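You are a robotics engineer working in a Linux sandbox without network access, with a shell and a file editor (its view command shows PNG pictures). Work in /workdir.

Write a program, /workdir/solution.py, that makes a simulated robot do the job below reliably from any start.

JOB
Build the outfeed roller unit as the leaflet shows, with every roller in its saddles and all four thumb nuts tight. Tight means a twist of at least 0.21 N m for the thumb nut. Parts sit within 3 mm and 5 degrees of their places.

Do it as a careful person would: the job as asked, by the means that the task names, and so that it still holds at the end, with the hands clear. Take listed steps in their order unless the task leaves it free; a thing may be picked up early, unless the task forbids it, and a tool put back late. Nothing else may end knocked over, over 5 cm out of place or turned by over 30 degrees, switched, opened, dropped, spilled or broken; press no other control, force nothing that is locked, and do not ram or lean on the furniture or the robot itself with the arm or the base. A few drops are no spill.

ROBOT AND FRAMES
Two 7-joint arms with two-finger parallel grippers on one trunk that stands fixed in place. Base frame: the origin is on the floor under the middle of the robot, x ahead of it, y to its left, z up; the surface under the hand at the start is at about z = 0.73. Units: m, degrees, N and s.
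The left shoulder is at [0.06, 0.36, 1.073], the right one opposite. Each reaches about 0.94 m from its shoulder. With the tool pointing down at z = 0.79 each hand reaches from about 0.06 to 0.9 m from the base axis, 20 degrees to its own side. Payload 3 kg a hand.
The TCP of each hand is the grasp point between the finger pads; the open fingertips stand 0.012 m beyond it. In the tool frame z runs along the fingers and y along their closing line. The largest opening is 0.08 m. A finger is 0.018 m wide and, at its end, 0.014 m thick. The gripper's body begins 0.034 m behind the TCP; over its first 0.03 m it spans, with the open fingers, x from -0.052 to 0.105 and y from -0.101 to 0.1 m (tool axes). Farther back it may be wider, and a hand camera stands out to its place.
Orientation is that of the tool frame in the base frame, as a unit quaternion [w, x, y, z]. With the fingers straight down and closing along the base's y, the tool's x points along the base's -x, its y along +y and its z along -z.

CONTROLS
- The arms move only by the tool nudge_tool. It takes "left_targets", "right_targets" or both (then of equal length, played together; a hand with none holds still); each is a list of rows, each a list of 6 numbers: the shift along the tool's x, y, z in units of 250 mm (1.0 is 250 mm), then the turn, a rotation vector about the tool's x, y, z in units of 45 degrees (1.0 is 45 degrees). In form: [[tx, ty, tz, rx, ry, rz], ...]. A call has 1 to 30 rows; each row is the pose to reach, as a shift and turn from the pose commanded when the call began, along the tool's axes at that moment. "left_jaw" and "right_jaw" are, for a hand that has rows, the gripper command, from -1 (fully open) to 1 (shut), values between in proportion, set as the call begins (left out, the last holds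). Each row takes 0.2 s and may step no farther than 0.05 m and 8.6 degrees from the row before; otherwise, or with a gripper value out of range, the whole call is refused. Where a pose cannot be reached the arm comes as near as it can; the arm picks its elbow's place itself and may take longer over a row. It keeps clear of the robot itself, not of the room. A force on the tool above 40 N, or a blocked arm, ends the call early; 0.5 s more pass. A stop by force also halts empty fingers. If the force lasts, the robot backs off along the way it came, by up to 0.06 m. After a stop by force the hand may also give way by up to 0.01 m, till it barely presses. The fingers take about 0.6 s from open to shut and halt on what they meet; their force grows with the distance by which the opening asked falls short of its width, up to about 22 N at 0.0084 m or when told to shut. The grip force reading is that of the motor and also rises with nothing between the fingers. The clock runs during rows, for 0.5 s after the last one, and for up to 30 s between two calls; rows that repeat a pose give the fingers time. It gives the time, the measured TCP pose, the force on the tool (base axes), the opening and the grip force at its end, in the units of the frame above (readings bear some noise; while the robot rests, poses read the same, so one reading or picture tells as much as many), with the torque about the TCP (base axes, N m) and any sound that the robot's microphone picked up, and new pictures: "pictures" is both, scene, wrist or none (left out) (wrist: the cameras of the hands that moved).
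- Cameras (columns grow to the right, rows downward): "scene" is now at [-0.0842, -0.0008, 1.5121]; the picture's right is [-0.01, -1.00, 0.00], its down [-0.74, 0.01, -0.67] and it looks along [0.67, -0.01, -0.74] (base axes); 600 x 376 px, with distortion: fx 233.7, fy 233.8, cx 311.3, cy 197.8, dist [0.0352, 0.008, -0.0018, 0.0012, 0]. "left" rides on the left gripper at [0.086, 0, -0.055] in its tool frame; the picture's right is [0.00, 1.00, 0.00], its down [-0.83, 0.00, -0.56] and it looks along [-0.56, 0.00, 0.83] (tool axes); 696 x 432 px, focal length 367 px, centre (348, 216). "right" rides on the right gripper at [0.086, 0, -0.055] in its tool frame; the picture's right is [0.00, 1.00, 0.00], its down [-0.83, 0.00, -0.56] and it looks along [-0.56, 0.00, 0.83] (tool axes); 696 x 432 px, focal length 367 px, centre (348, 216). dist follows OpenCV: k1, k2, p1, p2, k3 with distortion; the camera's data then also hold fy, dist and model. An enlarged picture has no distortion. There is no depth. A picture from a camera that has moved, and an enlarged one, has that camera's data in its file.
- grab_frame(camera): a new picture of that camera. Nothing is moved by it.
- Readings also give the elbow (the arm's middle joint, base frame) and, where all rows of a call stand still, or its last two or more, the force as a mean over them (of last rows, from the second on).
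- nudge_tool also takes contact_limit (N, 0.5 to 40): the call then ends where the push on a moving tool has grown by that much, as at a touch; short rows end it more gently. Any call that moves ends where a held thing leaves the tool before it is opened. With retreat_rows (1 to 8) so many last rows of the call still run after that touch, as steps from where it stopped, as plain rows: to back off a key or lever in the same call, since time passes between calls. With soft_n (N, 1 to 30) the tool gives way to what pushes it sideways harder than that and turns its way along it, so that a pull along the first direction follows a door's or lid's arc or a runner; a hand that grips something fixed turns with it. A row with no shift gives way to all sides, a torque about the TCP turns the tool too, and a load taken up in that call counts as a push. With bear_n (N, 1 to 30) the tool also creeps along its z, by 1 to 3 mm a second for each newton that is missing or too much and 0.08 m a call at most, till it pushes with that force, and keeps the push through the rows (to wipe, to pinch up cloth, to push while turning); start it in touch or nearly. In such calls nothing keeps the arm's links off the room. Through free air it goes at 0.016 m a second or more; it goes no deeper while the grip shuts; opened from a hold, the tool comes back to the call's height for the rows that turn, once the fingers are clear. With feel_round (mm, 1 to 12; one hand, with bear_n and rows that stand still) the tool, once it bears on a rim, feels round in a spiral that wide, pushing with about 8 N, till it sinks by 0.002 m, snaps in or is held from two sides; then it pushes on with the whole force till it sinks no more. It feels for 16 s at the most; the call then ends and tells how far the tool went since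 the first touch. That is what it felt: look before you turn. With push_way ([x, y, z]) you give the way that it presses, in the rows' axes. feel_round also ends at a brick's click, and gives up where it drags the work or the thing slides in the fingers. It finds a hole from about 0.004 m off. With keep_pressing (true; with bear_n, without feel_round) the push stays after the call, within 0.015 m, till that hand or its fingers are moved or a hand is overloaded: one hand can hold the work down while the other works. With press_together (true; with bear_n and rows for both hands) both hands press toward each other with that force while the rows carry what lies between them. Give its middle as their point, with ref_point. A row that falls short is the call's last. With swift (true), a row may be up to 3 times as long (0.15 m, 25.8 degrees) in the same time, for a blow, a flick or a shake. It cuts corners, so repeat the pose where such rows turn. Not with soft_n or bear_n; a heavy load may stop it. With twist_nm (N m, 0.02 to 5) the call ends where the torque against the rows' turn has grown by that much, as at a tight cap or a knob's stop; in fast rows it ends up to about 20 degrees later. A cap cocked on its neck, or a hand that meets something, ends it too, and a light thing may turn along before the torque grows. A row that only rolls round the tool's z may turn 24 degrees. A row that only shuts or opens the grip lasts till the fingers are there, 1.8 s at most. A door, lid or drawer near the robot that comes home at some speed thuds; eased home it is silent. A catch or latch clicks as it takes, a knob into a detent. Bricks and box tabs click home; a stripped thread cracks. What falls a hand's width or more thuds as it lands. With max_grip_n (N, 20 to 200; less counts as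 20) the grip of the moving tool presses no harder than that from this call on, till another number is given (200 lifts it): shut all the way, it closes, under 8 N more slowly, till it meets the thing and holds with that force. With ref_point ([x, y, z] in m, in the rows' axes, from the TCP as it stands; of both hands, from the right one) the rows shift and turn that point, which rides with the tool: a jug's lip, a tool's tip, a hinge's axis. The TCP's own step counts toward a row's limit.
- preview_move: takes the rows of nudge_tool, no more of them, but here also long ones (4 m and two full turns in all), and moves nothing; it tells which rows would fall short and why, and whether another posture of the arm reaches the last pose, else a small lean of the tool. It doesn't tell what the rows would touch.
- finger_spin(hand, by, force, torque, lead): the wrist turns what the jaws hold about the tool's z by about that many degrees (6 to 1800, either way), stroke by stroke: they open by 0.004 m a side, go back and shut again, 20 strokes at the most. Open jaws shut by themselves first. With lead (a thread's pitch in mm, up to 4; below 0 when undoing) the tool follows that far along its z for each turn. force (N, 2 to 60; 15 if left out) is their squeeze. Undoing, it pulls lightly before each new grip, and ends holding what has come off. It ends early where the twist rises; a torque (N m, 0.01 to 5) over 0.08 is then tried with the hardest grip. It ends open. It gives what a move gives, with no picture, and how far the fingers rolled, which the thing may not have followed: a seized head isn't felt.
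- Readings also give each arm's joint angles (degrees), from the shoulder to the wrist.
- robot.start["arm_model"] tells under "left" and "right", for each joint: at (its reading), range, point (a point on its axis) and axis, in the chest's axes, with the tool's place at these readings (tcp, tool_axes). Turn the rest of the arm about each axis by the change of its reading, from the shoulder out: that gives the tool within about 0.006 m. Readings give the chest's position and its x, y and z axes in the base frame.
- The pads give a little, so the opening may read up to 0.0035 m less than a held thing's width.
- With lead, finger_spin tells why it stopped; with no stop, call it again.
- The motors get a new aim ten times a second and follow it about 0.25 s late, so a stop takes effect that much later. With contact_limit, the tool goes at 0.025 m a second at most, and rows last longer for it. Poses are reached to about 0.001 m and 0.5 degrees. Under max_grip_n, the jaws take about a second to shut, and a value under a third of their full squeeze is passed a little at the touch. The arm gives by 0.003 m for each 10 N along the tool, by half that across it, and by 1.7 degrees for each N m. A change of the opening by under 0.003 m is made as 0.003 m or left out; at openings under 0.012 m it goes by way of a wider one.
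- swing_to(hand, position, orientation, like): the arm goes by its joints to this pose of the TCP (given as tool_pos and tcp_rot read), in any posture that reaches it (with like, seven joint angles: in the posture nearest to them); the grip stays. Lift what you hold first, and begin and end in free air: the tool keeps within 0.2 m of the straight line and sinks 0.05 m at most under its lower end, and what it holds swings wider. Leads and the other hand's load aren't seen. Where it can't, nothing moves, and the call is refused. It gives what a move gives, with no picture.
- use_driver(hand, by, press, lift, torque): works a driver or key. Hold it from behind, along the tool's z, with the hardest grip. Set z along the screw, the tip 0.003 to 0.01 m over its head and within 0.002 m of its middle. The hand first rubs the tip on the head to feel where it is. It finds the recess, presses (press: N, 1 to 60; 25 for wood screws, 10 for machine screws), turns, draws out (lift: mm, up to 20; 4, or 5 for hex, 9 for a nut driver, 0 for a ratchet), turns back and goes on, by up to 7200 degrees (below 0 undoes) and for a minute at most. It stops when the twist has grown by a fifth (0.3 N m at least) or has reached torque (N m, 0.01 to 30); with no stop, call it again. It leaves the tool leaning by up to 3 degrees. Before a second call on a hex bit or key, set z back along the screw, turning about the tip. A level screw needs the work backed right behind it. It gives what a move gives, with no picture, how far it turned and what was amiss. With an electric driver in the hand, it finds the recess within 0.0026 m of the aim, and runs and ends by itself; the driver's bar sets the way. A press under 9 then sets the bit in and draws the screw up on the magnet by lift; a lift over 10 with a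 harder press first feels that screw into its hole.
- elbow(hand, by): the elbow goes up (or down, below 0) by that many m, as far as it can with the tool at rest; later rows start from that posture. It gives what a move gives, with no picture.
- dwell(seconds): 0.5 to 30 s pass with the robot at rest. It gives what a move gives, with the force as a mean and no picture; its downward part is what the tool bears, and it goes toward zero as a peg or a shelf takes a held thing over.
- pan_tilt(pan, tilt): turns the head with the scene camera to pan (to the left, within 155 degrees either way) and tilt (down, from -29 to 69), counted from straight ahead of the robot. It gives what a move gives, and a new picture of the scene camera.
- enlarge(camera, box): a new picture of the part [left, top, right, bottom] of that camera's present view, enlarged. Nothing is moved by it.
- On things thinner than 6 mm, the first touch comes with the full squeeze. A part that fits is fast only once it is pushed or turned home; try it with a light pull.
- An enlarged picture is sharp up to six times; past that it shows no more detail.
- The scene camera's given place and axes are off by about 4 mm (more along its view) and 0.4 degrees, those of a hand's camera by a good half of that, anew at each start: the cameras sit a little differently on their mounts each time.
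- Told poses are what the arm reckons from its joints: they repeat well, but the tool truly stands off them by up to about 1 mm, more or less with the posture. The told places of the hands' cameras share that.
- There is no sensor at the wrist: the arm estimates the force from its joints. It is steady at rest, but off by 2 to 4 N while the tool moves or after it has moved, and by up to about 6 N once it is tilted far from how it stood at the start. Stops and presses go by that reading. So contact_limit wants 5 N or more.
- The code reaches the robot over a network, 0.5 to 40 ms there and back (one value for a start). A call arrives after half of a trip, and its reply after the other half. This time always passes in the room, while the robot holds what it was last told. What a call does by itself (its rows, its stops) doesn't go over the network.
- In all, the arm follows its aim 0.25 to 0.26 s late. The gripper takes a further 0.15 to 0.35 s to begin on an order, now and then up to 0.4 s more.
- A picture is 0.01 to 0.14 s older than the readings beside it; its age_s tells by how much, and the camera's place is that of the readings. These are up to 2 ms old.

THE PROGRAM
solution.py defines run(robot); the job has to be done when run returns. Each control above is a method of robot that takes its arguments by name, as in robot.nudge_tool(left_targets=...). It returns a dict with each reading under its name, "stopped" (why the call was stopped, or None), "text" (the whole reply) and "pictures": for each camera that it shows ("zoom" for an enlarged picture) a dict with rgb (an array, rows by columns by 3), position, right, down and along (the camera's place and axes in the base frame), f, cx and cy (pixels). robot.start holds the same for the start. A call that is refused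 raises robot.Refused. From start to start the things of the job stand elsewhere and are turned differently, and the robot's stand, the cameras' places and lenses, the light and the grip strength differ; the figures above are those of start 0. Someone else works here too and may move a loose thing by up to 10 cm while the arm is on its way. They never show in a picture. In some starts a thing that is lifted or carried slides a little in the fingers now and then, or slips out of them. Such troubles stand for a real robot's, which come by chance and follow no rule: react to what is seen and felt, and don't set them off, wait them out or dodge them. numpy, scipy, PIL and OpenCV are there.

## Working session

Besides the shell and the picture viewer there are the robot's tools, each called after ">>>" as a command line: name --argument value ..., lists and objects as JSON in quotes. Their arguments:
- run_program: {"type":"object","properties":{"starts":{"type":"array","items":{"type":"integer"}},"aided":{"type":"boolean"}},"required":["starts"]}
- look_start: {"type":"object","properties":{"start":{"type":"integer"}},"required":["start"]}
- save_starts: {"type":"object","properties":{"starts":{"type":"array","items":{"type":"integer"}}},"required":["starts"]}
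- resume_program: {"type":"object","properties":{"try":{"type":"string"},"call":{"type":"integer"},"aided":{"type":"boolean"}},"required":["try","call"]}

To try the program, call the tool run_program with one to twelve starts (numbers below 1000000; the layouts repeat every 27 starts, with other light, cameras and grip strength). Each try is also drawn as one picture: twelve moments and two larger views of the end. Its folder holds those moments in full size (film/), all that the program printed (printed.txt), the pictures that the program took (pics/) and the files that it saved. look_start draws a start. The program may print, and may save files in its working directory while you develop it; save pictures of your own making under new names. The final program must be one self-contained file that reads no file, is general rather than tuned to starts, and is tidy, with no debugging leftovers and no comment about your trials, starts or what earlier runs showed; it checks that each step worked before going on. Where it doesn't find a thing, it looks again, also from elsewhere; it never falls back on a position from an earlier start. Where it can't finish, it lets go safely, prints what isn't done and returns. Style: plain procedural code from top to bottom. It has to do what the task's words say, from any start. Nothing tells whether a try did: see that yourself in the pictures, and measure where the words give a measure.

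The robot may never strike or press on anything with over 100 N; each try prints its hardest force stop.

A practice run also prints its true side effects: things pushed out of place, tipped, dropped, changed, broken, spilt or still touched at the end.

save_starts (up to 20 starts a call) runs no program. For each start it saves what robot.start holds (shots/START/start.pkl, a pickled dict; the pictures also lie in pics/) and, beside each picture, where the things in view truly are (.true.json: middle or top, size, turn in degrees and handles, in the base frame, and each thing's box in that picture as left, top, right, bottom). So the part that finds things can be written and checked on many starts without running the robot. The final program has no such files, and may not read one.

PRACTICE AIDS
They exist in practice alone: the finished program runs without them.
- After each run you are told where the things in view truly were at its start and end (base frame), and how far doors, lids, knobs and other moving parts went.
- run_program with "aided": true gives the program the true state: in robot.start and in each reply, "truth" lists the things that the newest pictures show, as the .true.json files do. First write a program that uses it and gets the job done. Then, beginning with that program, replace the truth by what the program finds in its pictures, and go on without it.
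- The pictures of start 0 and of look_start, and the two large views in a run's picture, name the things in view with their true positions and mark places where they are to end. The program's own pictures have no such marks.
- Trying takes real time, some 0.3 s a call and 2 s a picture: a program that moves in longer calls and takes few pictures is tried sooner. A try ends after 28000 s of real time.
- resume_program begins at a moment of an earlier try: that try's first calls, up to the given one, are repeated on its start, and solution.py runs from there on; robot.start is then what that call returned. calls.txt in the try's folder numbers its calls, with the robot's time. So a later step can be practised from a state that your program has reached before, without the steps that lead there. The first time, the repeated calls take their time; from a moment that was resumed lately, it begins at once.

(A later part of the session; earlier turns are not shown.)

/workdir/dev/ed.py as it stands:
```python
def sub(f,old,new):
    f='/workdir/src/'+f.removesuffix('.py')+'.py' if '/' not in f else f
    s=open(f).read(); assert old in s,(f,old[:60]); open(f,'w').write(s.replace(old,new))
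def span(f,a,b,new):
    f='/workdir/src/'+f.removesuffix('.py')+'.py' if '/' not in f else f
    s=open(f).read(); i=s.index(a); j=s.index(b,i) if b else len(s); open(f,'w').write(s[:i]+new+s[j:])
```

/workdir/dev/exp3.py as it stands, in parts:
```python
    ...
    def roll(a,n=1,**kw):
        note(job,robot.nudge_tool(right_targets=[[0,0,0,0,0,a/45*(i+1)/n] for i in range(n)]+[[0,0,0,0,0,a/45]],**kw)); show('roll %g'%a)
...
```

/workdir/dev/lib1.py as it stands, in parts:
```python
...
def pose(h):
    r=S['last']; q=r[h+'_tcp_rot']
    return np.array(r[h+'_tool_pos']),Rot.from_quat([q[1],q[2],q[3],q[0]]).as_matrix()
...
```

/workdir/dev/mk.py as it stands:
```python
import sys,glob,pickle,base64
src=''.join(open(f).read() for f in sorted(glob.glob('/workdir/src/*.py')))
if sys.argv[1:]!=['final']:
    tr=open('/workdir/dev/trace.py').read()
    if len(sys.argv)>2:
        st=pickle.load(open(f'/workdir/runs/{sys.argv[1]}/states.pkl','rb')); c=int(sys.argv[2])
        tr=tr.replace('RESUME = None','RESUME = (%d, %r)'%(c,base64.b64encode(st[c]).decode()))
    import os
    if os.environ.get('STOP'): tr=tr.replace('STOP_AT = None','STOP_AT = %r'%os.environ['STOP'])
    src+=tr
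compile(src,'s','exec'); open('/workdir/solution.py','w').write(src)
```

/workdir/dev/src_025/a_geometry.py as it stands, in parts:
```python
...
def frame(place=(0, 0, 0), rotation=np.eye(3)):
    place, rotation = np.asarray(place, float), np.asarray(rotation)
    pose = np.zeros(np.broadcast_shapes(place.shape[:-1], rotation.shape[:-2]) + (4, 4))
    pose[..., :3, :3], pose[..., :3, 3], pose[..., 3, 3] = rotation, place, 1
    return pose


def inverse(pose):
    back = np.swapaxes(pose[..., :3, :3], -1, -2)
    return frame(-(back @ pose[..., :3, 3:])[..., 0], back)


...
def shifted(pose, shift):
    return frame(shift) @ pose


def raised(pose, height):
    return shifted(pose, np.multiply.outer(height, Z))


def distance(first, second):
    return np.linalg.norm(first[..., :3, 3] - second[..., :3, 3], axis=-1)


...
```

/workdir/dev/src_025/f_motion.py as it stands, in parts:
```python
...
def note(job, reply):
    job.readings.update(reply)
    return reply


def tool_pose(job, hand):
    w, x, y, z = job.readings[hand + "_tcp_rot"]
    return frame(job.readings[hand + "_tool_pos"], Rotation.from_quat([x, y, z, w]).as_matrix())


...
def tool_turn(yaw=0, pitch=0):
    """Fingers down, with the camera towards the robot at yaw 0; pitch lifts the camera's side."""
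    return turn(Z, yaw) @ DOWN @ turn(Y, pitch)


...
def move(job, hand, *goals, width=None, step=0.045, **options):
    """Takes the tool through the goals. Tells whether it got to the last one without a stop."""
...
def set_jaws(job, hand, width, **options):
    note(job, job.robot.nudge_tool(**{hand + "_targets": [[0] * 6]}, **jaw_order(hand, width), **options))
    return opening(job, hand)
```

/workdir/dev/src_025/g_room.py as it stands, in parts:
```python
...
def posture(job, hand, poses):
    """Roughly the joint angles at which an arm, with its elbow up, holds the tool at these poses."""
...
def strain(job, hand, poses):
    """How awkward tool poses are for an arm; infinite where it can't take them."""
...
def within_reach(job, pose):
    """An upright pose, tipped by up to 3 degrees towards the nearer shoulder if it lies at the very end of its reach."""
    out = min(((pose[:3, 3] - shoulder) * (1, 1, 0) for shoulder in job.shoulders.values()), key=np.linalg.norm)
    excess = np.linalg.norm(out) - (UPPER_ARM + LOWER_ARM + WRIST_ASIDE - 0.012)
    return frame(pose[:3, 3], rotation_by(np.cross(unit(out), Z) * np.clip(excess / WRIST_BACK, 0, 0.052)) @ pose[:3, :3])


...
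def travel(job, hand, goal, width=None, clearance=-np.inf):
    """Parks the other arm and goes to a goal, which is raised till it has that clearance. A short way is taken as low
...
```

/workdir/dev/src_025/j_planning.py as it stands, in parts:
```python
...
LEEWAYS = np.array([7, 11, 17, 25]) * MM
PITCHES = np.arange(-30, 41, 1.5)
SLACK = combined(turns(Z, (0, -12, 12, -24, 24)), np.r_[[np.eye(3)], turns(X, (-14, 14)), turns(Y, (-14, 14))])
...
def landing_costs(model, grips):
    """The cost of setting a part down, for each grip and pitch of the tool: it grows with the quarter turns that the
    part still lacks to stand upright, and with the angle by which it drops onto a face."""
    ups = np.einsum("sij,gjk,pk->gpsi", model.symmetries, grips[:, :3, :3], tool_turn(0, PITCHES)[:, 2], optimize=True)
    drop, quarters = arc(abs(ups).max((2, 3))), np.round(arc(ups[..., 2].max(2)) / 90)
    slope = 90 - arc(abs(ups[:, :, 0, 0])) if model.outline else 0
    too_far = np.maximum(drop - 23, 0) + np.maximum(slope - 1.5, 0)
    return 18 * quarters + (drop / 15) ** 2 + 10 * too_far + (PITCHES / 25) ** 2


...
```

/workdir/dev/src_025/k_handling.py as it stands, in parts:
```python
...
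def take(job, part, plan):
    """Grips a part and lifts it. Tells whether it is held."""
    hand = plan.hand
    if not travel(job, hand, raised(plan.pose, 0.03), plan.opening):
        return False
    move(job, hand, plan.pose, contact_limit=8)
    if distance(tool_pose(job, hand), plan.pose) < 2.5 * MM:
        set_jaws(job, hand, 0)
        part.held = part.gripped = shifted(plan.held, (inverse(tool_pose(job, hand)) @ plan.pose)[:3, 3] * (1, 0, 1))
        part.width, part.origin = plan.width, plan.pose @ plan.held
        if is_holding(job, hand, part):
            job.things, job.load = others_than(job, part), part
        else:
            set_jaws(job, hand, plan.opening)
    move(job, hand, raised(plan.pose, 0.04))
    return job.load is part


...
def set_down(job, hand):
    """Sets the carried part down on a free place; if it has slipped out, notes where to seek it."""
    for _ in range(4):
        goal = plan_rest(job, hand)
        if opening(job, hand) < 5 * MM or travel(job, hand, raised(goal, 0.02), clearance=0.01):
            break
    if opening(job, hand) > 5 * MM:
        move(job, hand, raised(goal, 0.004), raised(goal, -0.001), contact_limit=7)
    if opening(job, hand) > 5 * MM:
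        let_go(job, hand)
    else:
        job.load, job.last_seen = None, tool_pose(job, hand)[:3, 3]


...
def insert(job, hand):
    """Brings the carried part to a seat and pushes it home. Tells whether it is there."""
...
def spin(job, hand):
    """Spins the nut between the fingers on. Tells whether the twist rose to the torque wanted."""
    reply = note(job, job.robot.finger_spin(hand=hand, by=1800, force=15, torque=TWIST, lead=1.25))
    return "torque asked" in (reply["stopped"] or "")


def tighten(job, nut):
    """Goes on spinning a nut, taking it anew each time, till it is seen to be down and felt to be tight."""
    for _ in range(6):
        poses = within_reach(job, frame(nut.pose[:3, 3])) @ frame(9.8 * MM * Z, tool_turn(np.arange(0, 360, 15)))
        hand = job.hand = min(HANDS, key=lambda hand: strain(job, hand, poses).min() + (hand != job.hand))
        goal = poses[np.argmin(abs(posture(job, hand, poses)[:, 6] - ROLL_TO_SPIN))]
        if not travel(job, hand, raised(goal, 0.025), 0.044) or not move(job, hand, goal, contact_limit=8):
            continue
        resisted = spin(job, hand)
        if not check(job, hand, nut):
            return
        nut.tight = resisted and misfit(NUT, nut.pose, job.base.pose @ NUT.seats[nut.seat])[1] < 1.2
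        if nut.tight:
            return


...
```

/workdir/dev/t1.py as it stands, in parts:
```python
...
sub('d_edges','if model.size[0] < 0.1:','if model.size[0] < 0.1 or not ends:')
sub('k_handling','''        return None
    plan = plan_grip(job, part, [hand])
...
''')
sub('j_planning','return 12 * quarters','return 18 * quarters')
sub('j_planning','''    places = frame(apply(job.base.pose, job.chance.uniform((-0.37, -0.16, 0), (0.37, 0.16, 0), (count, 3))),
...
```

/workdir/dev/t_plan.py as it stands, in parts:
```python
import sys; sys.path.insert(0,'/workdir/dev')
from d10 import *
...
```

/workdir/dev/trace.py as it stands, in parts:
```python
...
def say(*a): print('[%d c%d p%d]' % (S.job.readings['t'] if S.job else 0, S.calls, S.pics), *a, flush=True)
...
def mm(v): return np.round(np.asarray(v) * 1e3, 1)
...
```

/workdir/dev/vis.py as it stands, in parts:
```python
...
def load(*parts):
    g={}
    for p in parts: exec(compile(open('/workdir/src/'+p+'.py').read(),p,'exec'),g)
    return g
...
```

>>> resume_program --try "025_start37" --call 683

```text
start 37: the program ran to its end; ended at 1116 s after 13 calls; force stops 0; side effects: none; picture: runs/026_start37/film.png
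truly, at the start (base frame, m): side rail middle [0.581, -0.04, 0.756], turned -90.0 degrees; keeper strip middle [0.71, -0.352, 0.753], turned 0.0 degrees; side rail middle [0.855, -0.04, 0.756], turned -90.0 degrees; keeper strip middle [0.71, -0.407, 0.753], turned 0.0 degrees; nylon saddle middle [0.533, -0.118, 0.75], turned -51.0 degrees; nylon saddle middle [0.581, -0.242, 0.75], turned -95.0 degrees; nylon saddle middle [0.517, -0.069, 0.745], turned 150.0 degrees; nylon saddle middle [0.919, -0.318, 0.738], turned -111.0 degrees; nylon saddle middle [0.741, -0.247, 0.75], turned -111.0 degrees; nylon saddle middle [0.556, -0.304, 0.75], turned 36.0 degrees; nylon saddle middle [0.51, -0.293, 0.741], turned -107.0 degrees; nylon saddle middle [0.544, -0.23, 0.75], turned 115.0 degrees; steel roller middle [0.585, 0.241, 0.759], turned 0.0 degrees; steel roller middle [0.655, 0.241, 0.759], turned 0.0 degrees; steel roller middle [0.725, 0.241, 0.759], turned 0.0 degrees; steel roller middle [0.839, 0.219, 0.757], turned 77.0 degrees
truly, at the end (base frame, m): side rail middle [0.643, -0.04, 0.774], turned -91.0 degrees; keeper strip middle [0.642, -0.04, 0.804], turned 90.0 degrees; side rail middle [0.792, -0.041, 0.774], turned 89.0 degrees; keeper strip middle [0.789, -0.043, 0.804], turned 90.0 degrees; nylon saddle middle [0.643, -0.072, 0.78], turned 89.0 degrees; nylon saddle middle [0.87, -0.148, 0.747], turned 57.0 degrees; nylon saddle middle [0.641, -0.134, 0.78], turned -90.0 degrees; steel roller middle [0.717, -0.011, 0.785], turned 90.0 degrees; steel roller middle [0.717, 0.051, 0.786], turned -91.0 degrees; steel roller middle [0.715, -0.135, 0.785], turned 90.0 degrees; steel roller middle [0.716, -0.073, 0.785], turned 90.0 degrees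; thumb nut middle [0.714, -0.392, 0.746], turned -166.0 degrees; thumb nut middle [0.789, -0.17, 0.808], turned 57.0 degrees; thumb nut middle [0.725, -0.302, 0.746], turned -138.0 degrees; thumb nut middle [0.836, -0.282, 0.746], turned -67.0 degrees; roller bed middle [0.717, -0.041, 0.773], turned -91.0 degrees
spin | None | [0.7894, -0.1702, 0.8187] [18.0, 55.0, -4.8, 71.7, 4.8, 52.8, 27.8] 602.0 7 0.0439 [-0.38, -0.08, 0.05]
     ['fingers rolled: 602.0', 'strokes: 7']
spin | the twist at the wrist rose to the torque asked for | [0.7895, -0.1702, 0.8187] [18.0, 55.0, -4.8, 71.8, 4.8, 52.7, 28.1] 1.0 2 0.0428 [-0.11, 0.09, 0.1]
     ['fingers rolled: 1.0', 'strokes: 2', 'stopped: the twist at the wrist rose to the torque asked for']
spin | the twist at the wrist rose to the torque asked for | [0.7889, -0.1698, 0.8185] [4.9, 56.2, 14.2, 70.8, -14.4, 54.5, -68.4] 130.0 3 0.0432 [-0.11, 0.06, 0.0]
     ['fingers rolled: 130.0', 'strokes: 3', 'stopped: the twist at the wrist rose to the torque asked for']
preview every row is in reach
rise | None | [0.7887, -0.17, 0.8235] [4.8, 55.7, 14.3, 71.0, -14.3, 54.8, -68.4] None None 0.0432 [0.0, -0.11, -0.04]
     ["right joints allow a turn about the tool's z of: [210.0, -150.0]"]
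open | None | [0.7887, -0.17, 0.8234] [4.8, 55.7, 14.3, 71.0, -14.3, 54.8, -68.4] None None 0.0432 [0.0, -0.1, -0.04]
     ["right joints allow a turn about the tool's z of: [210.0, -150.0]"]
preview roll every row is in reach
preview roll every row is in reach
elbow | None | [0.7887, -0.1699, 0.8235] [4.8, 55.7, 14.3, 71.0, -14.3, 54.8, -68.4] None None 0.0432 [-0.01, -0.1, -0.05]
     ['right hand out of reach, approached as far as the arm can: row 1']
rise | None | [0.7887, -0.1697, 0.8285] [4.8, 55.2, 14.3, 71.2, -14.3, 55.2, -68.4] None None 0.0432 [-0.05, -0.01, 0.01]
     ["right joints allow a turn about the tool's z of: [210.0, -150.0]"]
roll | None | [0.7887, -0.1697, 0.8287] [4.0, 55.3, 15.5, 71.2, -15.4, 55.3, -74.9] None None 0.0432 [0.1, 0.11, 0.02]
     ["right joints allow a turn about the tool's z of: [210.0, -150.0]"]
roll | None | [0.7888, -0.1702, 0.8284] [4.7, 55.2, 14.3, 71.2, -14.3, 55.2, -68.5] None None 0.0432 [-0.1, 0.0, -0.01]
     ["right joints allow a turn about the tool's z of: [210.0, -150.0]"]
rise | None | [0.7893, -0.1701, 0.8337] [4.7, 54.7, 14.4, 71.3, -14.2, 55.6, -68.6] None None 0.0432 [-0.05, -0.03, -0.04]
     ["right joints allow a turn about the tool's z of: [210.0, -150.0]"]
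```

```bash
cd /workdir && cat > solution.py <<'EOF'
import numpy as np
from scipy.spatial.transform import Rotation
def run(robot):
    h = 'right'
    M = robot.start['arm_model'][h]
    print(M)
    def fk(q):
        R, p = np.eye(3), np.zeros(3); el = None
        for i in range(7):
            a, c = np.array(M['axis'][i]), np.array(M['point'][i])
            if i == 3: el = R @ c + p
            r = Rotation.from_rotvec(a / np.linalg.norm(a) * np.radians(q[i] - M['at'][i])).as_matrix()
            p = R @ (c - r @ c) + p; R = R @ r
        return R @ np.array(M['tcp']) + p + robot.start['chest position'], R @ np.array(M['tool_axes']).T, el + robot.start['chest position']
    def show(tag, r):
        print(tag, '|', r['stopped'], '|', r[h + '_tool_pos'], r[h + '_joint angles'], r[h + '_elbow'])
        print('    ', [l for l in r['text'].splitlines() if not l.startswith(('left_', 'right_', 'chest', 'head', 't:'))])
        return r
    def T(tag, name, **k):
        try:
            r = getattr(robot, name)(**k)
            if name == 'preview_move': print(tag, r['text']); return r
            return show(tag, r)
        except robot.Refused as e: print(tag, 'REFUSED', e)
    q = [78.7, 75.5, -75.9, 110.6, 80.7, 71.9, 119.8]
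    p, R, el = fk(q); print(p, R.round(2), el)
    T('left', 'swing_to', hand='left', position=[0.35, 0.5, 1.05], orientation=[0, 0, 1, 0])
    quat = np.roll(Rotation.from_matrix(R).as_quat(), 1).tolist()
    T('swing', 'swing_to', hand=h, position=(p + [0, 0, 0.12]).tolist(), orientation=quat, like=q)
    up = [[0, 0, -0.02, 0, 0, 0]] * 2
    T('rise', 'nudge_tool', **{h + '_targets': up})
    for i in range(3):
        T('spin', 'finger_spin', hand=h, by=1800, force=15, torque=0.32)
        T('rise', 'nudge_tool', **{h + '_targets': up})
    for i in range(4):
        T('roll', 'nudge_tool', **{h + '_targets': [[0, 0, 0, 0, 0, k * 0.5] for k in range(1, 4)]})
        T('rise', 'nudge_tool', **{h + '_targets': up})
    T('elbow', 'elbow', hand=h, by=-0.1)
    T('rise', 'nudge_tool', **{h + '_targets': up})
    T('elbow', 'elbow', hand=h, by=0.3)
    T('rise', 'nudge_tool', **{h + '_targets': up})
EOF
```

```text
(no output)
```

>>> run_program --starts '[30]'

```text
start 30: the program ran to its end; ended at 34 s after 21 calls; force stops 0; side effects: none; picture: runs/027_start30/film.png
truly, at the start (base frame, m): side rail middle [0.581, -0.09, 0.756], turned -90.0 degrees; keeper strip middle [0.71, -0.402, 0.753], turned 0.0 degrees; side rail middle [0.923, -0.181, 0.743], turned 90.0 degrees; keeper strip middle [0.71, -0.457, 0.753], turned 0.0 degrees; nylon saddle middle [0.507, -0.236, 0.738], turned -87.0 degrees; nylon saddle middle [0.512, -0.383, 0.738], turned -136.0 degrees; nylon saddle middle [0.666, -0.29, 0.75], turned 7.0 degrees; nylon saddle middle [0.609, -0.271, 0.75], turned 7.0 degrees; nylon saddle middle [0.607, -0.509, 0.741], turned 163.0 degrees; nylon saddle middle [0.811, -0.514, 0.738], turned -175.0 degrees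; nylon saddle middle [0.505, -0.099, 0.738], turned -89.0 degrees; nylon saddle middle [0.545, -0.329, 0.75], turned -132.0 degrees; steel roller middle [0.585, 0.191, 0.759], turned 0.0 degrees; steel roller middle [0.655, 0.191, 0.759], turned 0.0 degrees; steel roller middle [0.725, 0.191, 0.759], turned 0.0 degrees; steel roller middle [0.868, 0.169, 0.757], turned -162.0 degrees
truly, at the end (base frame, m): side rail middle [0.581, -0.09, 0.756], turned -90.0 degrees; keeper strip middle [0.71, -0.402, 0.753], turned 0.0 degrees; side rail middle [0.923, -0.181, 0.743], turned 90.0 degrees; keeper strip middle [0.71, -0.457, 0.753], turned 0.0 degrees; nylon saddle middle [0.507, -0.236, 0.738], turned -87.0 degrees; nylon saddle middle [0.512, -0.383, 0.738], turned -136.0 degrees; nylon saddle middle [0.666, -0.29, 0.75], turned 7.0 degrees; nylon saddle middle [0.609, -0.271, 0.75], turned 7.0 degrees; nylon saddle middle [0.607, -0.509, 0.741], turned 163.0 degrees; nylon saddle middle [0.811, -0.514, 0.738], turned -175.0 degrees; nylon saddle middle [0.505, -0.099, 0.738], turned -89.0 degrees; nylon saddle middle [0.545, -0.329, 0.75], turned -132.0 degrees; steel roller middle [0.585, 0.191, 0.759], turned 0.0 degrees; steel roller middle [0.655, 0.191, 0.759], turned 0.0 degrees; steel roller middle [0.725, 0.191, 0.759], turned 0.0 degrees; steel roller middle [0.868, 0.169, 0.757], turned -162.0 degrees
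, 0.9547] [-54.7, 72.8, 91.4, 109.8, -73.5, 85.6, -156.9] [0.3012, -0.5579, 1.168]
     ['fingers rolled: 0.0', 'strokes: 0', 'stopped: the jaws are shut, and hold nothing']
rise | None | [0.6397, -0.2189, 0.9594] [-54.7, 72.5, 91.8, 109.6, -73.1, 85.8, -157.0] [0.301, -0.558, 1.17]
     ["right joints allow a turn about the tool's z of: [300.0, -50.0]"]
roll | None | [0.6399, -0.2186, 0.9598] [-54.8, 66.4, 88.5, 110.1, -68.4, 80.8, -90.5] [0.2951, -0.55, 1.1979]
     ["right joints allow a turn about the tool's z of: [230.0, -120.0]"]
rise | None | [0.64, -0.219, 0.9643] [-54.8, 66.1, 88.9, 109.8, -67.9, 81.3, -91.1] [0.2941, -0.5493, 1.1989]
     ["right joints allow a turn about the tool's z of: [230.0, -120.0]"]
roll | None | [0.6399, -0.2192, 0.9645] [-54.5, 58.8, 84.8, 110.2, -61.7, 75.6, -25.9] [0.2859, -0.535, 1.2298]
     ["right joints allow a turn about the tool's z of: [170.0, -180.0]"]
rise | None | [0.64, -0.2189, 0.9695] [-54.5, 58.5, 85.2, 110.0, -61.2, 76.0, -26.1] [0.2849, -0.5353, 1.232]
     ["right joints allow a turn about the tool's z of: [170.0, -180.0]"]
roll | None | [0.6396, -0.2183, 0.9702] [-53.4, 49.1, 79.9, 111.1, -53.1, 69.0, 37.9] [0.2729, -0.511, 1.269]
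     ["right joints allow a turn about the tool's z of: [100.0, -250.0]"]
rise | None | [0.6396, -0.2184, 0.974] [-53.6, 48.9, 80.3, 111.0, -52.8, 69.3, 37.5] [0.2719, -0.511, 1.27]
     ["right joints allow a turn about the tool's z of: [100.0, -250.0]"]
roll | None | [0.64, -0.2192, 0.9748] [-50.1, 38.2, 72.5, 111.9, -41.9, 62.5, 99.5] [0.2579, -0.474, 1.3062]
     ["right joints allow a turn about the tool's z of: [30.0, -320.0]"]
rise | None | [0.639, -0.2187, 0.9799] [-50.5, 37.8, 73.2, 111.8, -41.4, 62.9, 99.0] [0.256, -0.4739, 1.3078]
     ["right joints allow a turn about the tool's z of: [30.0, -320.0]"]
elbow | None | [0.6394, -0.2185, 0.9796] [-55.0, 64.6, 89.9, 109.2, -66.0, 81.9, 110.9] [0.2909, -0.5469, 1.208]
     []
rise | None | [0.6398, -0.2189, 0.9848] [-55.1, 64.1, 90.2, 108.9, -65.4, 82.2, 110.6] [0.29, -0.5461, 1.2109]
     ["right joints allow a turn about the tool's z of: [10.0, -320.0]"]
elbow | None | [0.6399, -0.2191, 0.985] [-25.8, 18.0, 42.0, 113.6, -15.0, 54.0, 82.2] [0.224, -0.378, 1.3551]
     ['right hand out of reach, approached as far as the arm can: row 1']
rise | None | [0.6397, -0.2188, 0.9899] [-26.0, 17.5, 42.3, 113.4, -14.7, 54.6, 82.0] [0.2219, -0.377, 1.3561]
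     ["right joints allow a turn about the tool's z of: [40.0, -320.0]"]
```

```bash
cd /workdir && head -14 runs/027_start30/printed.txt | cut -c1-600
```

```text
{'at': [0.45, -20.61, 3.32, 149.46, 1.39, 51.11, 2.55], 'range': [[-164.0, 164.0], [-99.0, 99.0], [-164.0, 164.0], [6.0, 174.0], [-164.0, 164.0], [-33.0, 179.0], [-209.0, 119.0]], 'point': [[0.06, -0.36, 0.0], [0.06, -0.36, 0.0], [-0.0512, -0.3609, 0.2958], [0.0258, -0.3555, 0.3248], [0.3761, -0.3373, 0.148], [0.3761, -0.3373, 0.148], [0.464, -0.3333, 0.041]], 'axis': [[0.0, 0.0, 1.0], [-0.0079, 1.0, 0.0], [-0.3519, -0.0028, 0.936], [-0.0621, 0.9979, -0.0204], [0.7777, 0.0356, -0.6276], [-0.047, 0.9989, -0.0016], [0.0004, -0.0016, -1.0]], 'slides': [False, False, False, False, False, False, Fa
[ 0.63982367 -0.21891498  0.81963959] [[ 0.85  0.52  0.  ]
 [ 0.52 -0.85 -0.  ]
 [-0.    0.   -1.  ]] [ 0.19936912 -0.07067886  1.13263178]
left | None | [0.4642, -0.3331, 1.014] [0.5, -20.6, 3.3, 149.4, 1.4, 51.1, 2.6] [0.0262, -0.3548, 1.3979]
     []
swing | None | [0.6405, -0.2189, 0.9403] [-54.5, 73.9, 90.2, 110.1, -74.9, 84.7, -156.6] [0.3031, -0.559, 1.161]
     []
rise | None | [0.6403, -0.2187, 0.9447] [-54.6, 73.5, 90.6, 110.0, -74.5, 85.0, -156.7] [0.3028, -0.5591, 1.1629]
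     ["right joints allow a turn about the tool's z of: [300.0, -50.0]"]
spin | the jaws are shut, and hold nothing | [0.6403, -0.2189, 0.9446] [-54.6, 73.5, 90.5, 110.0, -74.5, 85.0, -156.7] [0.3028, -0.5591, 1.1629]
     ['fingers rolled: 0.0', 'strokes: 0', 'stopped: the jaws are shut, and hold nothing']
rise | None | [0.6399, -0.2189, 0.95] [-54.7, 73.2, 91.0, 110.0, -74.0, 85.3, -156.8] [0.3021, -0.5589, 1.1661]
     ["right joints allow a turn about the tool's z of: [300.0, -50.0]"]
```

```bash
cd /workdir && cat > /tmp/e1.py <<'EOF'
import sys; sys.path.insert(0,'/workdir/dev')
from ed import *
sub('k_handling','''    if distance(tool_pose(job, hand), plan.pose) < 2.5 * MM:
        set_jaws(job, hand, 0)
        part.held = part.gripped = shifted(plan.held, (inverse(tool_pose(job, hand)) @ plan.pose)[:3, 3] * (1, 0, 1))
''','''    short = (inverse(tool_pose(job, hand)) @ plan.pose)[:3, 3]
    if np.linalg.norm(short) < 5 * MM:
        set_jaws(job, hand, 0)
        part.held = part.gripped = shifted(plan.held, np.clip(short, -2 * MM, 2 * MM) * (1, 0, 1))
''')
sub('k_handling','''        job.load, job.last_seen = None, tool_pose(job, hand)[:3, 3]
''','''        job.last_seen, job.load = (tool_pose(job, hand) @ job.load.held)[:3, 3], None
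''')
sub('k_handling','NUT.seats[nut.seat])[1] < 1.2','NUT.seats[nut.seat])[1] < 3.5')
sub('j_planning','PITCHES = np.arange(-30, 41, 1.5)','PITCHES = np.arange(-34.5, 50, 1.5)')
sub('j_planning','''    too_far = np.maximum(drop - 23, 0) + np.maximum(slope - 1.5, 0)
''','''    too_far = np.maximum(drop - np.where((model is NUT) & (quarters == 1), 12, 23), 0) + np.maximum(slope - 1.5, 0)
''')
EOF
python3 /tmp/e1.py; cat dev/t_plan.py | head -40; cat dev/flip.py | head -30
```

```text
import sys; sys.path.insert(0,'/workdir/dev')
from d10 import *
np.set_printoptions(precision=3,suppress=True,linewidth=200)
for s in map(int,sys.argv[1:]):
    job=loadjob(s); t0=time.time(); out=[]
    g['tool_pose']=lambda job,h:job.at
    for m in PARTS:
        for _ in range(30):
            L=loose_parts(job,m)
            if not L: break
            part=L[0]; plan=plan_grip(job,part,HANDS)
            if plan is None: out.append(m.name[:3]+':NONE@%s'%part.pose[:3,3]); job.things.remove(part); continue
            job.things.remove(part); job.load=part; part.held,part.width,part.origin=plan.held,plan.width,part.pose; job.at=plan.pose; job.hand=plan.hand
            place=plan_seat(job,plan.hand)
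            d='%s:%s c%.0f w%d+%d l%.0f'%(m.name.split()[-1][:3],plan.hand[0],plan.cost,plan.width*1e3,round((plan.opening-plan.width)*1e3),lean_of(plan.pose))
            if place is not None:
                part.pose=job.base.pose@place; d+='/%.0f'%lean_of(part.pose@inverse(part.held)); job.things.append(part); settle(job,part)
            else:
                goal=plan_rest(job,plan.hand); P=goal@part.held; u=P[2,:3]
                if m is NUT: f=np.r_[unit(u[:2]),0] if abs(u[2])<.707 else Z*np.sign(u[2])
                elif m is ROLLER: f=u
                else: f=np.eye(3)[abs(u).argmax()]*np.sign(u[abs(u).argmax()])
                R=Rotation.align_vectors([Z],[P[:3,:3]@f])[0].as_matrix()@P[:3,:3]
                part.pose=frame(P[:3,3],R); part.pose=raised(part.pose,-height_over(relief(job).fine,apply(part.pose,np.r_[m.corners,m.points])))
                d+=' REST l%.0f drop%.0f up%.0f %s'%(lean_of(goal),arc(u@f),arc(f[2]),np.round((part.pose-job.base.pose)[:3,3]*1e3).astype(int)); job.things.insert(1,part)
                part.n=getattr(part,'n',0)+1
                if part.n>3: job.things.remove(part); d+=" GIVEUP %s"%free_seats(job,m)
            job.load=None; out.append(d)
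    print('start',s,'%.0fs'%(time.time()-t0),' | '.join(out),flush=True)
from rl import *
ims=[]
for run in sys.argv[1:]:
  for kind,vs,ts,truth,k,h in loadlog(run):
    if kind=='again' and ts[k]['model']=='thumb nut':
        T=logthings(ts); part=T[k]
        if part.pose[2,3]>.79: continue
        V=[logview(run,p) for p in vs]
        job=Record(things=T,base=[t for t in T if t.model is BASE][0],floor=[t for t in T if t.model is MAT][0].pose[2,3]-.009); others=others_than(job,part)
        g['spot']=lambda *a:None
        r=find_again(job,V,part)
        if not r or part.pose[2,2]>.95: continue
        P=part.pose; F=P@frame((0,0,.0054),turn(X,180))
        f=best_fit(V,NUT,[F],others,reaches=(2,1.2,.8,.6))
        def tot(p):
            _,_,m,s,_=gather_edges(V,NUT,p,.9*MM,others); return '%.2f (%d/%d)'%(support(V,NUT,p,others),agreement(m,s,.6*MM).sum(),len(m))
        print(run,vs[-1]['n'],mm(P[:3,3]),'up %.1f'%P[2,2],tot(P),'flipped',mm(f.pose[:3,3]),'%.1f'%f.pose[2,2],tot(f.pose))
        if abs(P[2,2])<.9: ims+=[crop(V[-1],[(NUT,P)],P[:3,3],70,2),crop(V[-1],[(NUT,f.pose)],P[:3,3],70,2)]
save(ims,6)
```

```bash
cd /workdir && cat > dev/h_spin.py <<'EOF'

real_fit_all = fit_all
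def fit_all(job, model): return model in (SADDLE, ROLLER) or real_fit_all(job, model)
real_tighten = tighten
def tighten(job, nut):
    real_tighten(job, nut)
    if not nut.tight: return
    def J(tag): say('ESC', tag, job.readings['stopped'], job.readings[hand + '_joint angles'], job.readings[hand + '_elbow'], mm(tool_pose(job, hand)[:3, 3]))
    for k in range(2):
        poses = within_reach(job, frame(nut.pose[:3, 3])) @ frame((9.8 + 2 * k) * MM * Z, tool_turn(np.arange(0, 360, 15)))
        hand = job.hand = 'right' if strain(job, 'right', poses).min() < 8 else job.hand
        goal = poses[np.argmin(abs(posture(job, hand, poses)[:, 6] - ROLL_TO_SPIN))]
        if not travel(job, hand, raised(goal, 0.025), 0.044) or not move(job, hand, goal, contact_limit=8): continue
        spin(job, hand); J('spun')
        if move(job, hand, raised(tool_pose(job, hand), 0.04)): continue
        J('stuck')
        say(job.robot.preview_move(**{hand + '_targets': [[0, 0, -0.1, 0, 0, 0]]})['text'])
        r = note(job, job.robot.elbow(hand=hand, by=0.3)); J('elbow'); say(r['text'][-300:])
        if move(job, hand, raised(tool_pose(job, hand), 0.04)): J('free'); continue
        for s in (-1, 1):
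            r = note(job, job.robot.nudge_tool(**{hand + '_targets': [[0, 0, 0, 0, 0, s * .1]]})); J('roll'); say(r['text'][-300:])
        if move(job, hand, raised(tool_pose(job, hand), 0.04)): J('free'); continue
        for d in ((0, -.02, .01), (.02, 0, .01), (-.02, 0, .01), (0, .02, .01)):
            if move(job, hand, shifted(tool_pose(job, hand), d)): J('free %s' % (d,)); break
        else:
            over = raised(tool_pose(job, hand), 0.1)
            try: note(job, job.robot.swing_to(hand=hand, position=over[:3, 3].tolist(), orientation=job.readings[hand + '_tcp_rot'])); J('swung')
            except job.robot.Refused as e: say('ESC refused', e)
EOF
python3 dev/mk.py && cat dev/h_spin.py >> solution.py
```

```text
(no output)
```

>>> run_program --starts '[30,33,38,57]' --aided true

```text
start 30: the program ran to its end; ended at 1863 s after 638 calls; force stops 0; side effects: none; picture: runs/028_start30/film.png
truly, at the start (base frame, m): side rail middle [0.581, -0.09, 0.756], turned -90.0 degrees; keeper strip middle [0.71, -0.402, 0.753], turned 0.0 degrees; side rail middle [0.923, -0.181, 0.743], turned 90.0 degrees; keeper strip middle [0.71, -0.457, 0.753], turned 0.0 degrees; nylon saddle middle [0.507, -0.236, 0.738], turned -87.0 degrees; nylon saddle middle [0.512, -0.383, 0.738], turned -136.0 degrees; nylon saddle middle [0.666, -0.29, 0.75], turned 7.0 degrees; nylon saddle middle [0.609, -0.271, 0.75], turned 7.0 degrees; nylon saddle middle [0.607, -0.509, 0.741], turned 163.0 degrees; nylon saddle middle [0.811, -0.514, 0.738], turned -175.0 degrees; nylon saddle middle [0.505, -0.099, 0.738], turned -89.0 degrees; nylon saddle middle [0.545, -0.329, 0.75], turned -132.0 degrees; steel roller middle [0.585, 0.191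, 0.759], turned 0.0 degrees; steel roller middle [0.655, 0.191, 0.759], turned 0.0 degrees; steel roller middle [0.725, 0.191, 0.759], turned 0.0 degrees; steel roller middle [0.868, 0.169, 0.757], turned -162.0 degrees
truly, at the end (base frame, m): side rail middle [0.636, -0.087, 0.774], turned -91.0 degrees; keeper strip middle [0.784, -0.088, 0.795], turned 89.0 degrees; side rail middle [0.784, -0.088, 0.774], turned 89.0 degrees; keeper strip middle [0.636, -0.087, 0.795], turned 89.0 degrees; nylon saddle middle [0.507, -0.236, 0.738], turned -87.0 degrees; nylon saddle middle [0.512, -0.383, 0.738], turned -136.0 degrees; nylon saddle middle [0.666, -0.29, 0.75], turned 7.0 degrees; nylon saddle middle [0.609, -0.271, 0.75], turned 7.0 degrees; nylon saddle middle [0.607, -0.509, 0.741], turned 163.0 degrees; nylon saddle middle [0.811, -0.514, 0.738], turned -175.0 degrees; nylon saddle middle [0.505, -0.099, 0.738], turned -89.0 degrees; nylon saddle middle [0.545, -0.329, 0.75], turned -132.0 degrees; steel roller middle [0.585, 0.191, 0.759], turned 0.0 degrees; steel roller middle [0.655, 0.191, 0.759], turned 0.0 degrees; steel roller middle [0.725, 0.191, 0.759], turned 0.0 degrees; steel roller middle [0.868, 0.169, 0.757], turned -162.0 degrees

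start 33: the program ran to its end; ended at 1720 s after 593 calls; force stops 0; side effects: none; picture: runs/028_start33/film.png
truly, at the start (base frame, m): side rail middle [0.481, 0.11, 0.756], turned -90.0 degrees; keeper strip middle [0.61, -0.202, 0.753], turned 0.0 degrees; side rail middle [0.755, 0.11, 0.756], turned -90.0 degrees; keeper strip middle [0.61, -0.257, 0.753], turned 0.0 degrees; nylon saddle middle [0.48, -0.123, 0.75], turned -94.0 degrees; nylon saddle middle [0.434, 0.007, 0.75], turned -73.0 degrees; nylon saddle middle [0.789, -0.111, 0.75], turned 15.0 degrees; nylon saddle middle [0.652, -0.142, 0.75], turned -84.0 degrees; nylon saddle middle [0.802, 0.131, 0.745], turned -7.0 degrees; nylon saddle middle [0.419, -0.151, 0.745], turned -9.0 degrees; nylon saddle middle [0.602, -0.071, 0.75], turned 98.0 degrees; nylon saddle middle [0.555, -0.309, 0.738], turned 176.0 degrees; steel roller middle [0.485, 0.391, 0.759], turned 0.0 degrees; steel roller middle [0.555, 0.391, 0.759], turned 0.0 degrees; steel roller middle [0.625, 0.391, 0.759], turned 0.0 degrees; steel roller middle [0.774, 0.435, 0.757], turned -14.0 degrees
truly, at the end (base frame, m): side rail middle [0.544, 0.107, 0.774], turned -91.0 degrees; keeper strip middle [0.544, 0.108, 0.795], turned -91.0 degrees; side rail middle [0.692, 0.105, 0.774], turned -91.0 degrees; keeper strip middle [0.692, 0.104, 0.795], turned 89.0 degrees; nylon saddle middle [0.48, -0.123, 0.75], turned -94.0 degrees; nylon saddle middle [0.434, 0.007, 0.75], turned -73.0 degrees; nylon saddle middle [0.789, -0.111, 0.75], turned 15.0 degrees; nylon saddle middle [0.652, -0.142, 0.75], turned -84.0 degrees; nylon saddle middle [0.804, 0.131, 0.745], turned -4.0 degrees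; nylon saddle middle [0.418, -0.151, 0.745], turned -6.0 degrees; nylon saddle middle [0.602, -0.071, 0.75], turned 98.0 degrees; nylon saddle middle [0.555, -0.309, 0.738], turned 176.0 degrees; steel roller middle [0.485, 0.391, 0.759], turned 0.0 degrees; steel roller middle [0.555, 0.391, 0.759], turned 0.0 degrees; steel roller middle [0.625, 0.391, 0.759], turned 0.0 degrees; steel roller middle [0.774, 0.435, 0.757], turned -14.0 degrees

start 38: the program ran to its end; ended at 1594 s after 488 calls; force stops 0; side effects: none; picture: runs/028_start38/film.png
truly, at the start (base frame, m): side rail middle [0.481, 0.06, 0.756], turned -90.0 degrees; keeper strip middle [0.61, -0.252, 0.753], turned 0.0 degrees; side rail middle [0.755, 0.06, 0.756], turned -90.0 degrees; keeper strip middle [0.61, -0.307, 0.753], turned 0.0 degrees; nylon saddle middle [0.628, -0.358, 0.741], turned -60.0 degrees; nylon saddle middle [0.657, -0.215, 0.75], turned 94.0 degrees; nylon saddle middle [0.62, -0.206, 0.75], turned -4.0 degrees; nylon saddle middle [0.416, -0.174, 0.745], turned 5.0 degrees; nylon saddle middle [0.464, -0.214, 0.75], turned 55.0 degrees; nylon saddle middle [0.58, -0.116, 0.75], turned 150.0 degrees; nylon saddle middle [0.706, -0.357, 0.738], turned -152.0 degrees; nylon saddle middle [0.654, -0.134, 0.75], turned -4.0 degrees; steel roller middle [0.485, 0.341, 0.759], turned 0.0 degrees; steel roller middle [0.555, 0.341, 0.759], turned 0.0 degrees; steel roller middle [0.625, 0.341, 0.759], turned 0.0 degrees; steel roller middle [0.746, 0.341, 0.757], turned 179.0 degrees
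truly, at the end (base frame, m): side rail middle [0.688, 0.06, 0.774], turned -91.0 degrees; keeper strip middle [0.688, 0.059, 0.795], turned 89.0 degrees; side rail middle [0.539, 0.062, 0.774], turned -91.0 degrees; keeper strip middle [0.539, 0.062, 0.795], turned 89.0 degrees; nylon saddle middle [0.628, -0.358, 0.741], turned -60.0 degrees; nylon saddle middle [0.657, -0.215, 0.75], turned 94.0 degrees; nylon saddle middle [0.62, -0.206, 0.75], turned -4.0 degrees; nylon saddle middle [0.415, -0.174, 0.741], turned 0.0 degrees; nylon saddle middle [0.464, -0.214, 0.75], turned 55.0 degrees; nylon saddle middle [0.58, -0.116, 0.75], turned 150.0 degrees; nylon saddle middle [0.706, -0.357, 0.738], turned -152.0 degrees; nylon saddle middle [0.654, -0.134, 0.75], turned -4.0 degrees; steel roller middle [0.485, 0.341, 0.759], turned 0.0 degrees; steel roller middle [0.555, 0.341, 0.759], turned 0.0 degrees; steel roller middle [0.625, 0.341, 0.759], turned 0.0 degrees; steel roller middle [0.746, 0.341, 0.757], turned 179.0 degrees

start 57: the program ran to its end; ended at 1634 s after 475 calls; force stops 0; side effects: none; picture: runs/028_start57/film.png
truly, at the start (base frame, m): side rail middle [0.581, -0.09, 0.756], turned -90.0 degrees; keeper strip middle [0.71, -0.402, 0.753], turned 0.0 degrees; side rail middle [0.923, -0.181, 0.743], turned 90.0 degrees; keeper strip middle [0.71, -0.457, 0.753], turned 0.0 degrees; nylon saddle middle [0.507, -0.236, 0.738], turned -87.0 degrees; nylon saddle middle [0.512, -0.383, 0.738], turned -136.0 degrees; nylon saddle middle [0.666, -0.29, 0.75], turned 7.0 degrees; nylon saddle middle [0.609, -0.271, 0.75], turned 7.0 degrees; nylon saddle middle [0.607, -0.509, 0.741], turned 163.0 degrees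; nylon saddle middle [0.811, -0.514, 0.738], turned -175.0 degrees; nylon saddle middle [0.505, -0.099, 0.738], turned -89.0 degrees; nylon saddle middle [0.545, -0.329, 0.75], turned -132.0 degrees; steel roller middle [0.585, 0.191, 0.759], turned 0.0 degrees; steel roller middle [0.655, 0.191, 0.759], turned 0.0 degrees; steel roller middle [0.725, 0.191, 0.759], turned 0.0 degrees; steel roller middle [0.868, 0.169, 0.757], turned -162.0 degrees
truly, at the end (base frame, m): side rail middle [0.638, -0.091, 0.774], turned -91.0 degrees; keeper strip middle [0.785, -0.093, 0.795], turned 89.0 degrees; side rail middle [0.785, -0.093, 0.774], turned 89.0 degrees; keeper strip middle [0.638, -0.091, 0.795], turned 89.0 degrees; nylon saddle middle [0.507, -0.236, 0.738], turned -87.0 degrees; nylon saddle middle [0.512, -0.383, 0.738], turned -136.0 degrees; nylon saddle middle [0.666, -0.29, 0.75], turned 7.0 degrees; nylon saddle middle [0.609, -0.271, 0.75], turned 7.0 degrees; nylon saddle middle [0.607, -0.509, 0.741], turned 163.0 degrees; nylon saddle middle [0.811, -0.514, 0.738], turned -175.0 degrees; nylon saddle middle [0.505, -0.099, 0.738], turned -89.0 degrees; nylon saddle middle [0.545, -0.329, 0.75], turned -132.0 degrees; steel roller middle [0.585, 0.191, 0.759], turned 0.0 degrees; steel roller middle [0.655, 0.191, 0.759], turned 0.0 degrees; steel roller middle [0.725, 0.191, 0.759], turned 0.0 degrees; steel roller middle [0.868, 0.169, 0.757], turned -162.0 degrees
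```

```bash
cd /workdir; for s in 30 33 38 57; do echo == $s; grep -E "ESC|spin [0-9]|tighten|Stopped|done|built" runs/028_start$s/printed.txt | grep -v STOP | sed -E 's/ +/ /g; s/the twist at the wrist rose to the torque asked for/TORQ/' | cut -c1-170; done
```

```text
== 30
[492 c394 p144] spin 1150.0 7
[573 c404 p146] spin 1130.0 7
[655 c413 p148] spin 109.0 4
[683 c418 p150] tighten None
[688 c422 p150] spin 112.0 4
[714 c422 p150] ESC spun TORQ [20.6, 31.2, -6.9, 116.2, 6.7, 32.8, -35.5] [0.282, -0.287, 1.3011] [ 641.8 -220. 816. ]
[721 c428 p150] spin 272.0 5
[763 c428 p150] ESC spun TORQ [22.6, 31.3, -9.0, 116.0, 8.4, 33.4, -1.7] [0.281, -0.2819, 1.301] [ 641.9 -220. 817.1]
[789 c452 p156] spin 1050.0 7
[868 c462 p158] spin 1110.0 7
[946 c471 p160] spin 751.0 7
[1026 c480 p162] spin 63.0 2
[1046 c485 p164] tighten None
[1050 c488 p164] spin 423.0 6
[1104 c488 p164] ESC spun TORQ [36.4, 45.9, -2.5, 88.9, 2.9, 45.6, 3.2] [0.2909, -0.1941, 1.2341] [639.3 36.6 814.9]
[1112 c494 p164] spin 394.0 5
[1154 c494 p164] ESC spun TORQ [28.6, 46.0, 7.1, 88.7, -7.4, 45.8, -47.6] [0.3049, -0.2149, 1.234] [639.9 38. 817.2]
[1179 c518 p170] spin 1120.0 7
[1259 c528 p172] spin 1118.0 8
[1347 c537 p174] spin 451.0 8
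[1408 c542 p176] tighten None
[1413 c546 p176] spin 274.0 4
[1444 c546 p176] ESC spun TORQ [9.1, 51.7, 2.4, 78.1, -2.5, 50.2, -58.5] [0.3552, -0.309, 1.204] [ 782.2 -221.1 815.9]
[1451 c552 p176] spin 275.0 4
[1482 c552 p176] ESC spun TORQ [9.4, 51.6, 1.9, 77.9, -2.3, 50.6, -56.5] [0.3539, -0.3081, 1.205] [ 782.3 -222.2 817.4]
[1537 c597 p187] spin 1080.0 7
[1615 c608 p189] spin 1000.0 7
[1691 c618 p191] spin 118.0 4
[1722 c623 p193] tighten None
[1728 c627 p193] spin 821.0 6
[1798 c627 p193] ESC spun None [12.0, 69.1, 24.3, 49.5, -24.9, 65.0, -186.9] [0.3679, 0.26, 1.1159] [784.8 39.3 818.1]
[1805 c633 p193] spin 192.0 6
[1855 c633 p193] ESC spun TORQ [21.5, 67.6, 4.9, 47.9, -5.4, 64.6, -79.6] [0.3579, 0.2348, 1.1181] [786.6 39.4 821.2]
Not done: 8 x saddle not in place, 4 x roller not in place
== 33
[377 c314 p126] spin 1100.0 7
[457 c324 p128] spin 1110.0 7
[538 c333 p130] spin 491.0 5
[586 c338 p132] tighten None
[593 c342 p132] spin 484.0 5
[637 c342 p132] ESC spun TORQ [26.3, 48.4, 2.5, 84.2, -2.4, 47.2, -26.3] [0.3191, -0.228, 1.2211] [693. -19.2 816. ]
[644 c348 p132] spin 930.0 6
[706 c348 p132] ESC spun None [43.3, 49.8, -19.1, 84.5, 19.8, 48.7, 105.8] [0.2909, -0.1801, 1.2171] [691.6 -21.6 817.6]
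[822 c430 p152] spin 1090.0 7
[900 c440 p154] spin 1094.0 9
[989 c445 p156] tighten None
[996 c449 p156] spin 270.0 4
[1027 c449 p156] ESC spun TORQ [42.3, 30.4, -7.0, 117.8, 6.7, 31.9, 1.6] [0.237, -0.212, 1.3041] [544.7 -19.1 816.8]
[1034 c455 p156] spin 442.0 5
[1076 c455 p156] ESC spun TORQ [24.0, 30.5, 10.8, 117.8, -9.9, 32.5, -56.4] [0.264, -0.2518, 1.3039] [544.6 -20.7 817.6]
[1099 c477 p162] spin 1070.0 7
[1179 c487 p164] spin 1100.0 7
[1257 c496 p166] spin 90.0 4
[1287 c501 p168] tighten None
[1292 c505 p168] spin 251.0 4
[1323 c505 p168] ESC spun TORQ [50.6, 60.1, -0.1, 62.4, 0.0, 57.5, -13.9] [0.2601, -0.1169, 1.159] [550.4 235.2 815.8]
[1330 c511 p168] spin 920.0 6
[1393 c511 p168] ESC spun None [56.8, 60.3, -10.1, 62.7, 11.0, 57.5, 110.2] [0.2438, -0.1049, 1.1592] [549.4 236.5 816.7]
[1448 c556 p179] spin 1060.0 7
[1526 c566 p181] spin 1020.0 7
[1602 c575 p183] spin 152.0 4
[1634 c580 p185] tighten None
[1638 c583 p185] spin 124.0 4
[1665 c583 p185] ESC spun TORQ [11.6, 37.4, -0.2, 104.4, 0.2, 38.2, -37.7] [0.3119, 0.3092, 1.2738] [695.2 232.4 816.4]
[1672 c589 p185] spin 124.0 6
[1714 c589 p185] ESC spun TORQ [15.8, 37.3, -4.7, 104.3, 4.2, 38.8, -39.3] [0.3092, 0.297, 1.275] [694.5 232.9 818.2]
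Not done: 8 x saddle not in place, 4 x roller not in place
== 38
[253 c232 p107] spin 1070.0 7
[331 c242 p109] spin 1094.0 9
[419 c247 p111] tighten None
[427 c251 p111] spin 1.0 2
[439 c251 p111] ESC spun TORQ [23.6, 44.6, 1.3, 91.1, -1.3, 44.3, -93.6] [0.316, -0.246, 1.2399] [692. -68.3 816. ]
[442 c255 p111] spin 253.0 5
[481 c255 p111] ESC spun TORQ [28.7, 44.2, -4.7, 91.4, 4.8, 44.7, -21.1] [0.3079, -0.232, 1.2421] [690.9 -69.1 819.1]
[504 c277 p117] spin 1060.0 7
[584 c287 p119] spin 1110.0 7
[661 c296 p121] spin 489.0 8
[742 c304 p123] spin 921.0 7
[826 c313 p125] spin 107.0 4
[855 c318 p127] tighten None
[860 c322 p127] spin 92.0 4
[885 c322 p127] ESC spun TORQ [56.1, 51.7, -9.8, 78.5, 9.8, 50.5, -0.1] [0.2379, -0.12, 1.2051] [544.9 190.8 816.9]
[892 c328 p127] spin 432.0 5
[933 c328 p127] ESC spun TORQ [37.9, 52.0, 14.1, 78.7, -13.5, 50.7, -67.5] [0.2829, -0.1611, 1.2038] [545. 190.4 818.3]
[979 c371 p138] spin 1160.0 7
[1058 c381 p140] spin 1076.0 8
[1145 c390 p142] spin 339.0 5
[1190 c395 p144] tighten None
[1197 c399 p144] spin 323.0 4
[1228 c399 p144] ESC spun TORQ [47.9, 27.7, -15.5, 123.9, 14.9, 30.2, 43.8] [0.222, -0.2139, 1.3159] [538.5 -65.8 816.3]
[1237 c405 p144] spin 538.0 5
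[1284 c405 p144] ESC spun TORQ [54.3, 27.9, -21.4, 124.2, 18.8, 30.9, 80.3] [0.2103, -0.202, 1.3158] [536.7 -65.5 820.4]
[1336 c450 p155] spin 1030.0 7
[1412 c460 p157] spin 1030.0 7
[1488 c469 p159] spin 110.0 4
[1520 c474 p161] tighten None
[1526 c478 p161] spin 130.0 5
[1562 c478 p161] ESC spun TORQ [17.6, 38.2, -2.4, 103.1, 2.1, 38.9, -42.3] [0.309, 0.285, 1.2698] [688.9 187.5 815.4]
[1569 c484 p161] spin 98.0 3
[1587 c484 p161] ESC spun TORQ [-5.6, 40.6, 22.6, 102.8, -22.3, 40.9, -177.0] [0.3249, 0.3541, 1.263] [688.9 187.4 817.9]
Not done: 8 x saddle not in place, 4 x roller not in place
== 57
[321 c265 p114] spin 1130.0 7
[402 c275 p116] spin 1120.0 7
[484 c284 p118] spin 257.0 5
[529 c289 p120] tighten None
[532 c292 p120] spin 443.0 6
[586 c292 p120] ESC spun TORQ [2.8, 31.3, 10.5, 117.0, -9.7, 32.4, -63.0] [0.292, -0.333, 1.301] [ 638.2 -219.9 814.4]
[590 c296 p120] spin 517.0 6
[645 c296 p120] ESC spun TORQ [13.9, 30.6, -0.2, 116.9, 0.2, 32.7, 3.9] [0.2849, -0.305, 1.3029] [ 638.3 -219.6 816.5]
[668 c318 p126] spin 1090.0 7
[749 c328 p128] spin 1083.0 9
[841 c333 p130] tighten None
[849 c337 p130] spin 754.0 8
[929 c337 p130] ESC spun TORQ [23.6, 47.2, 12.8, 87.9, -13.2, 46.4, -46.0] [0.3151, -0.2288, 1.229] [643.3 35.3 814.5]
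[936 c343 p130] spin 121.0 4
[963 c343 p130] ESC spun TORQ [47.5, 47.6, -16.2, 87.6, 16.3, 47.3, 28.5] [0.2712, -0.1641, 1.227] [643.7 36. 816.9]
[987 c365 p136] spin 1130.0 7
[1070 c375 p138] spin 1082.0 8
[1153 c380 p140] tighten None
[1161 c384 p140] spin 809.0 7
[1233 c384 p140] ESC spun None [9.3, 52.0, 1.6, 77.5, -1.3, 50.5, -7.7] [0.3561, -0.3089, 1.202] [ 784.2 -225.9 814.7]
[1241 c390 p140] spin 210.0 3
[1262 c390 p140] ESC spun TORQ [25.9, 54.2, -21.1, 77.1, 21.4, 52.5, 44.5] [0.3441, -0.255, 1.195] [ 784. -227.2 816. ]
[1328 c437 p151] spin 1030.0 7
[1410 c448 p153] spin 1000.0 7
[1488 c458 p155] spin 188.0 4
[1520 c463 p157] tighten None
[1524 c466 p157] spin 525.0 6
[1580 c466 p157] ESC spun TORQ [19.4, 69.6, 10.1, 45.3, -9.7, 65.3, -81.3] [0.3611, 0.2391, 1.1072] [787.7 33.4 817.1]
[1584 c470 p157] spin 373.0 5
[1627 c470 p157] ESC spun TORQ [17.8, 69.7, 14.1, 45.4, -14.8, 65.9, -104.5] [0.3621, 0.242, 1.1081] [787.7 33.8 819.4]
Not done: 8 x saddle not in place, 4 x roller not in place
```

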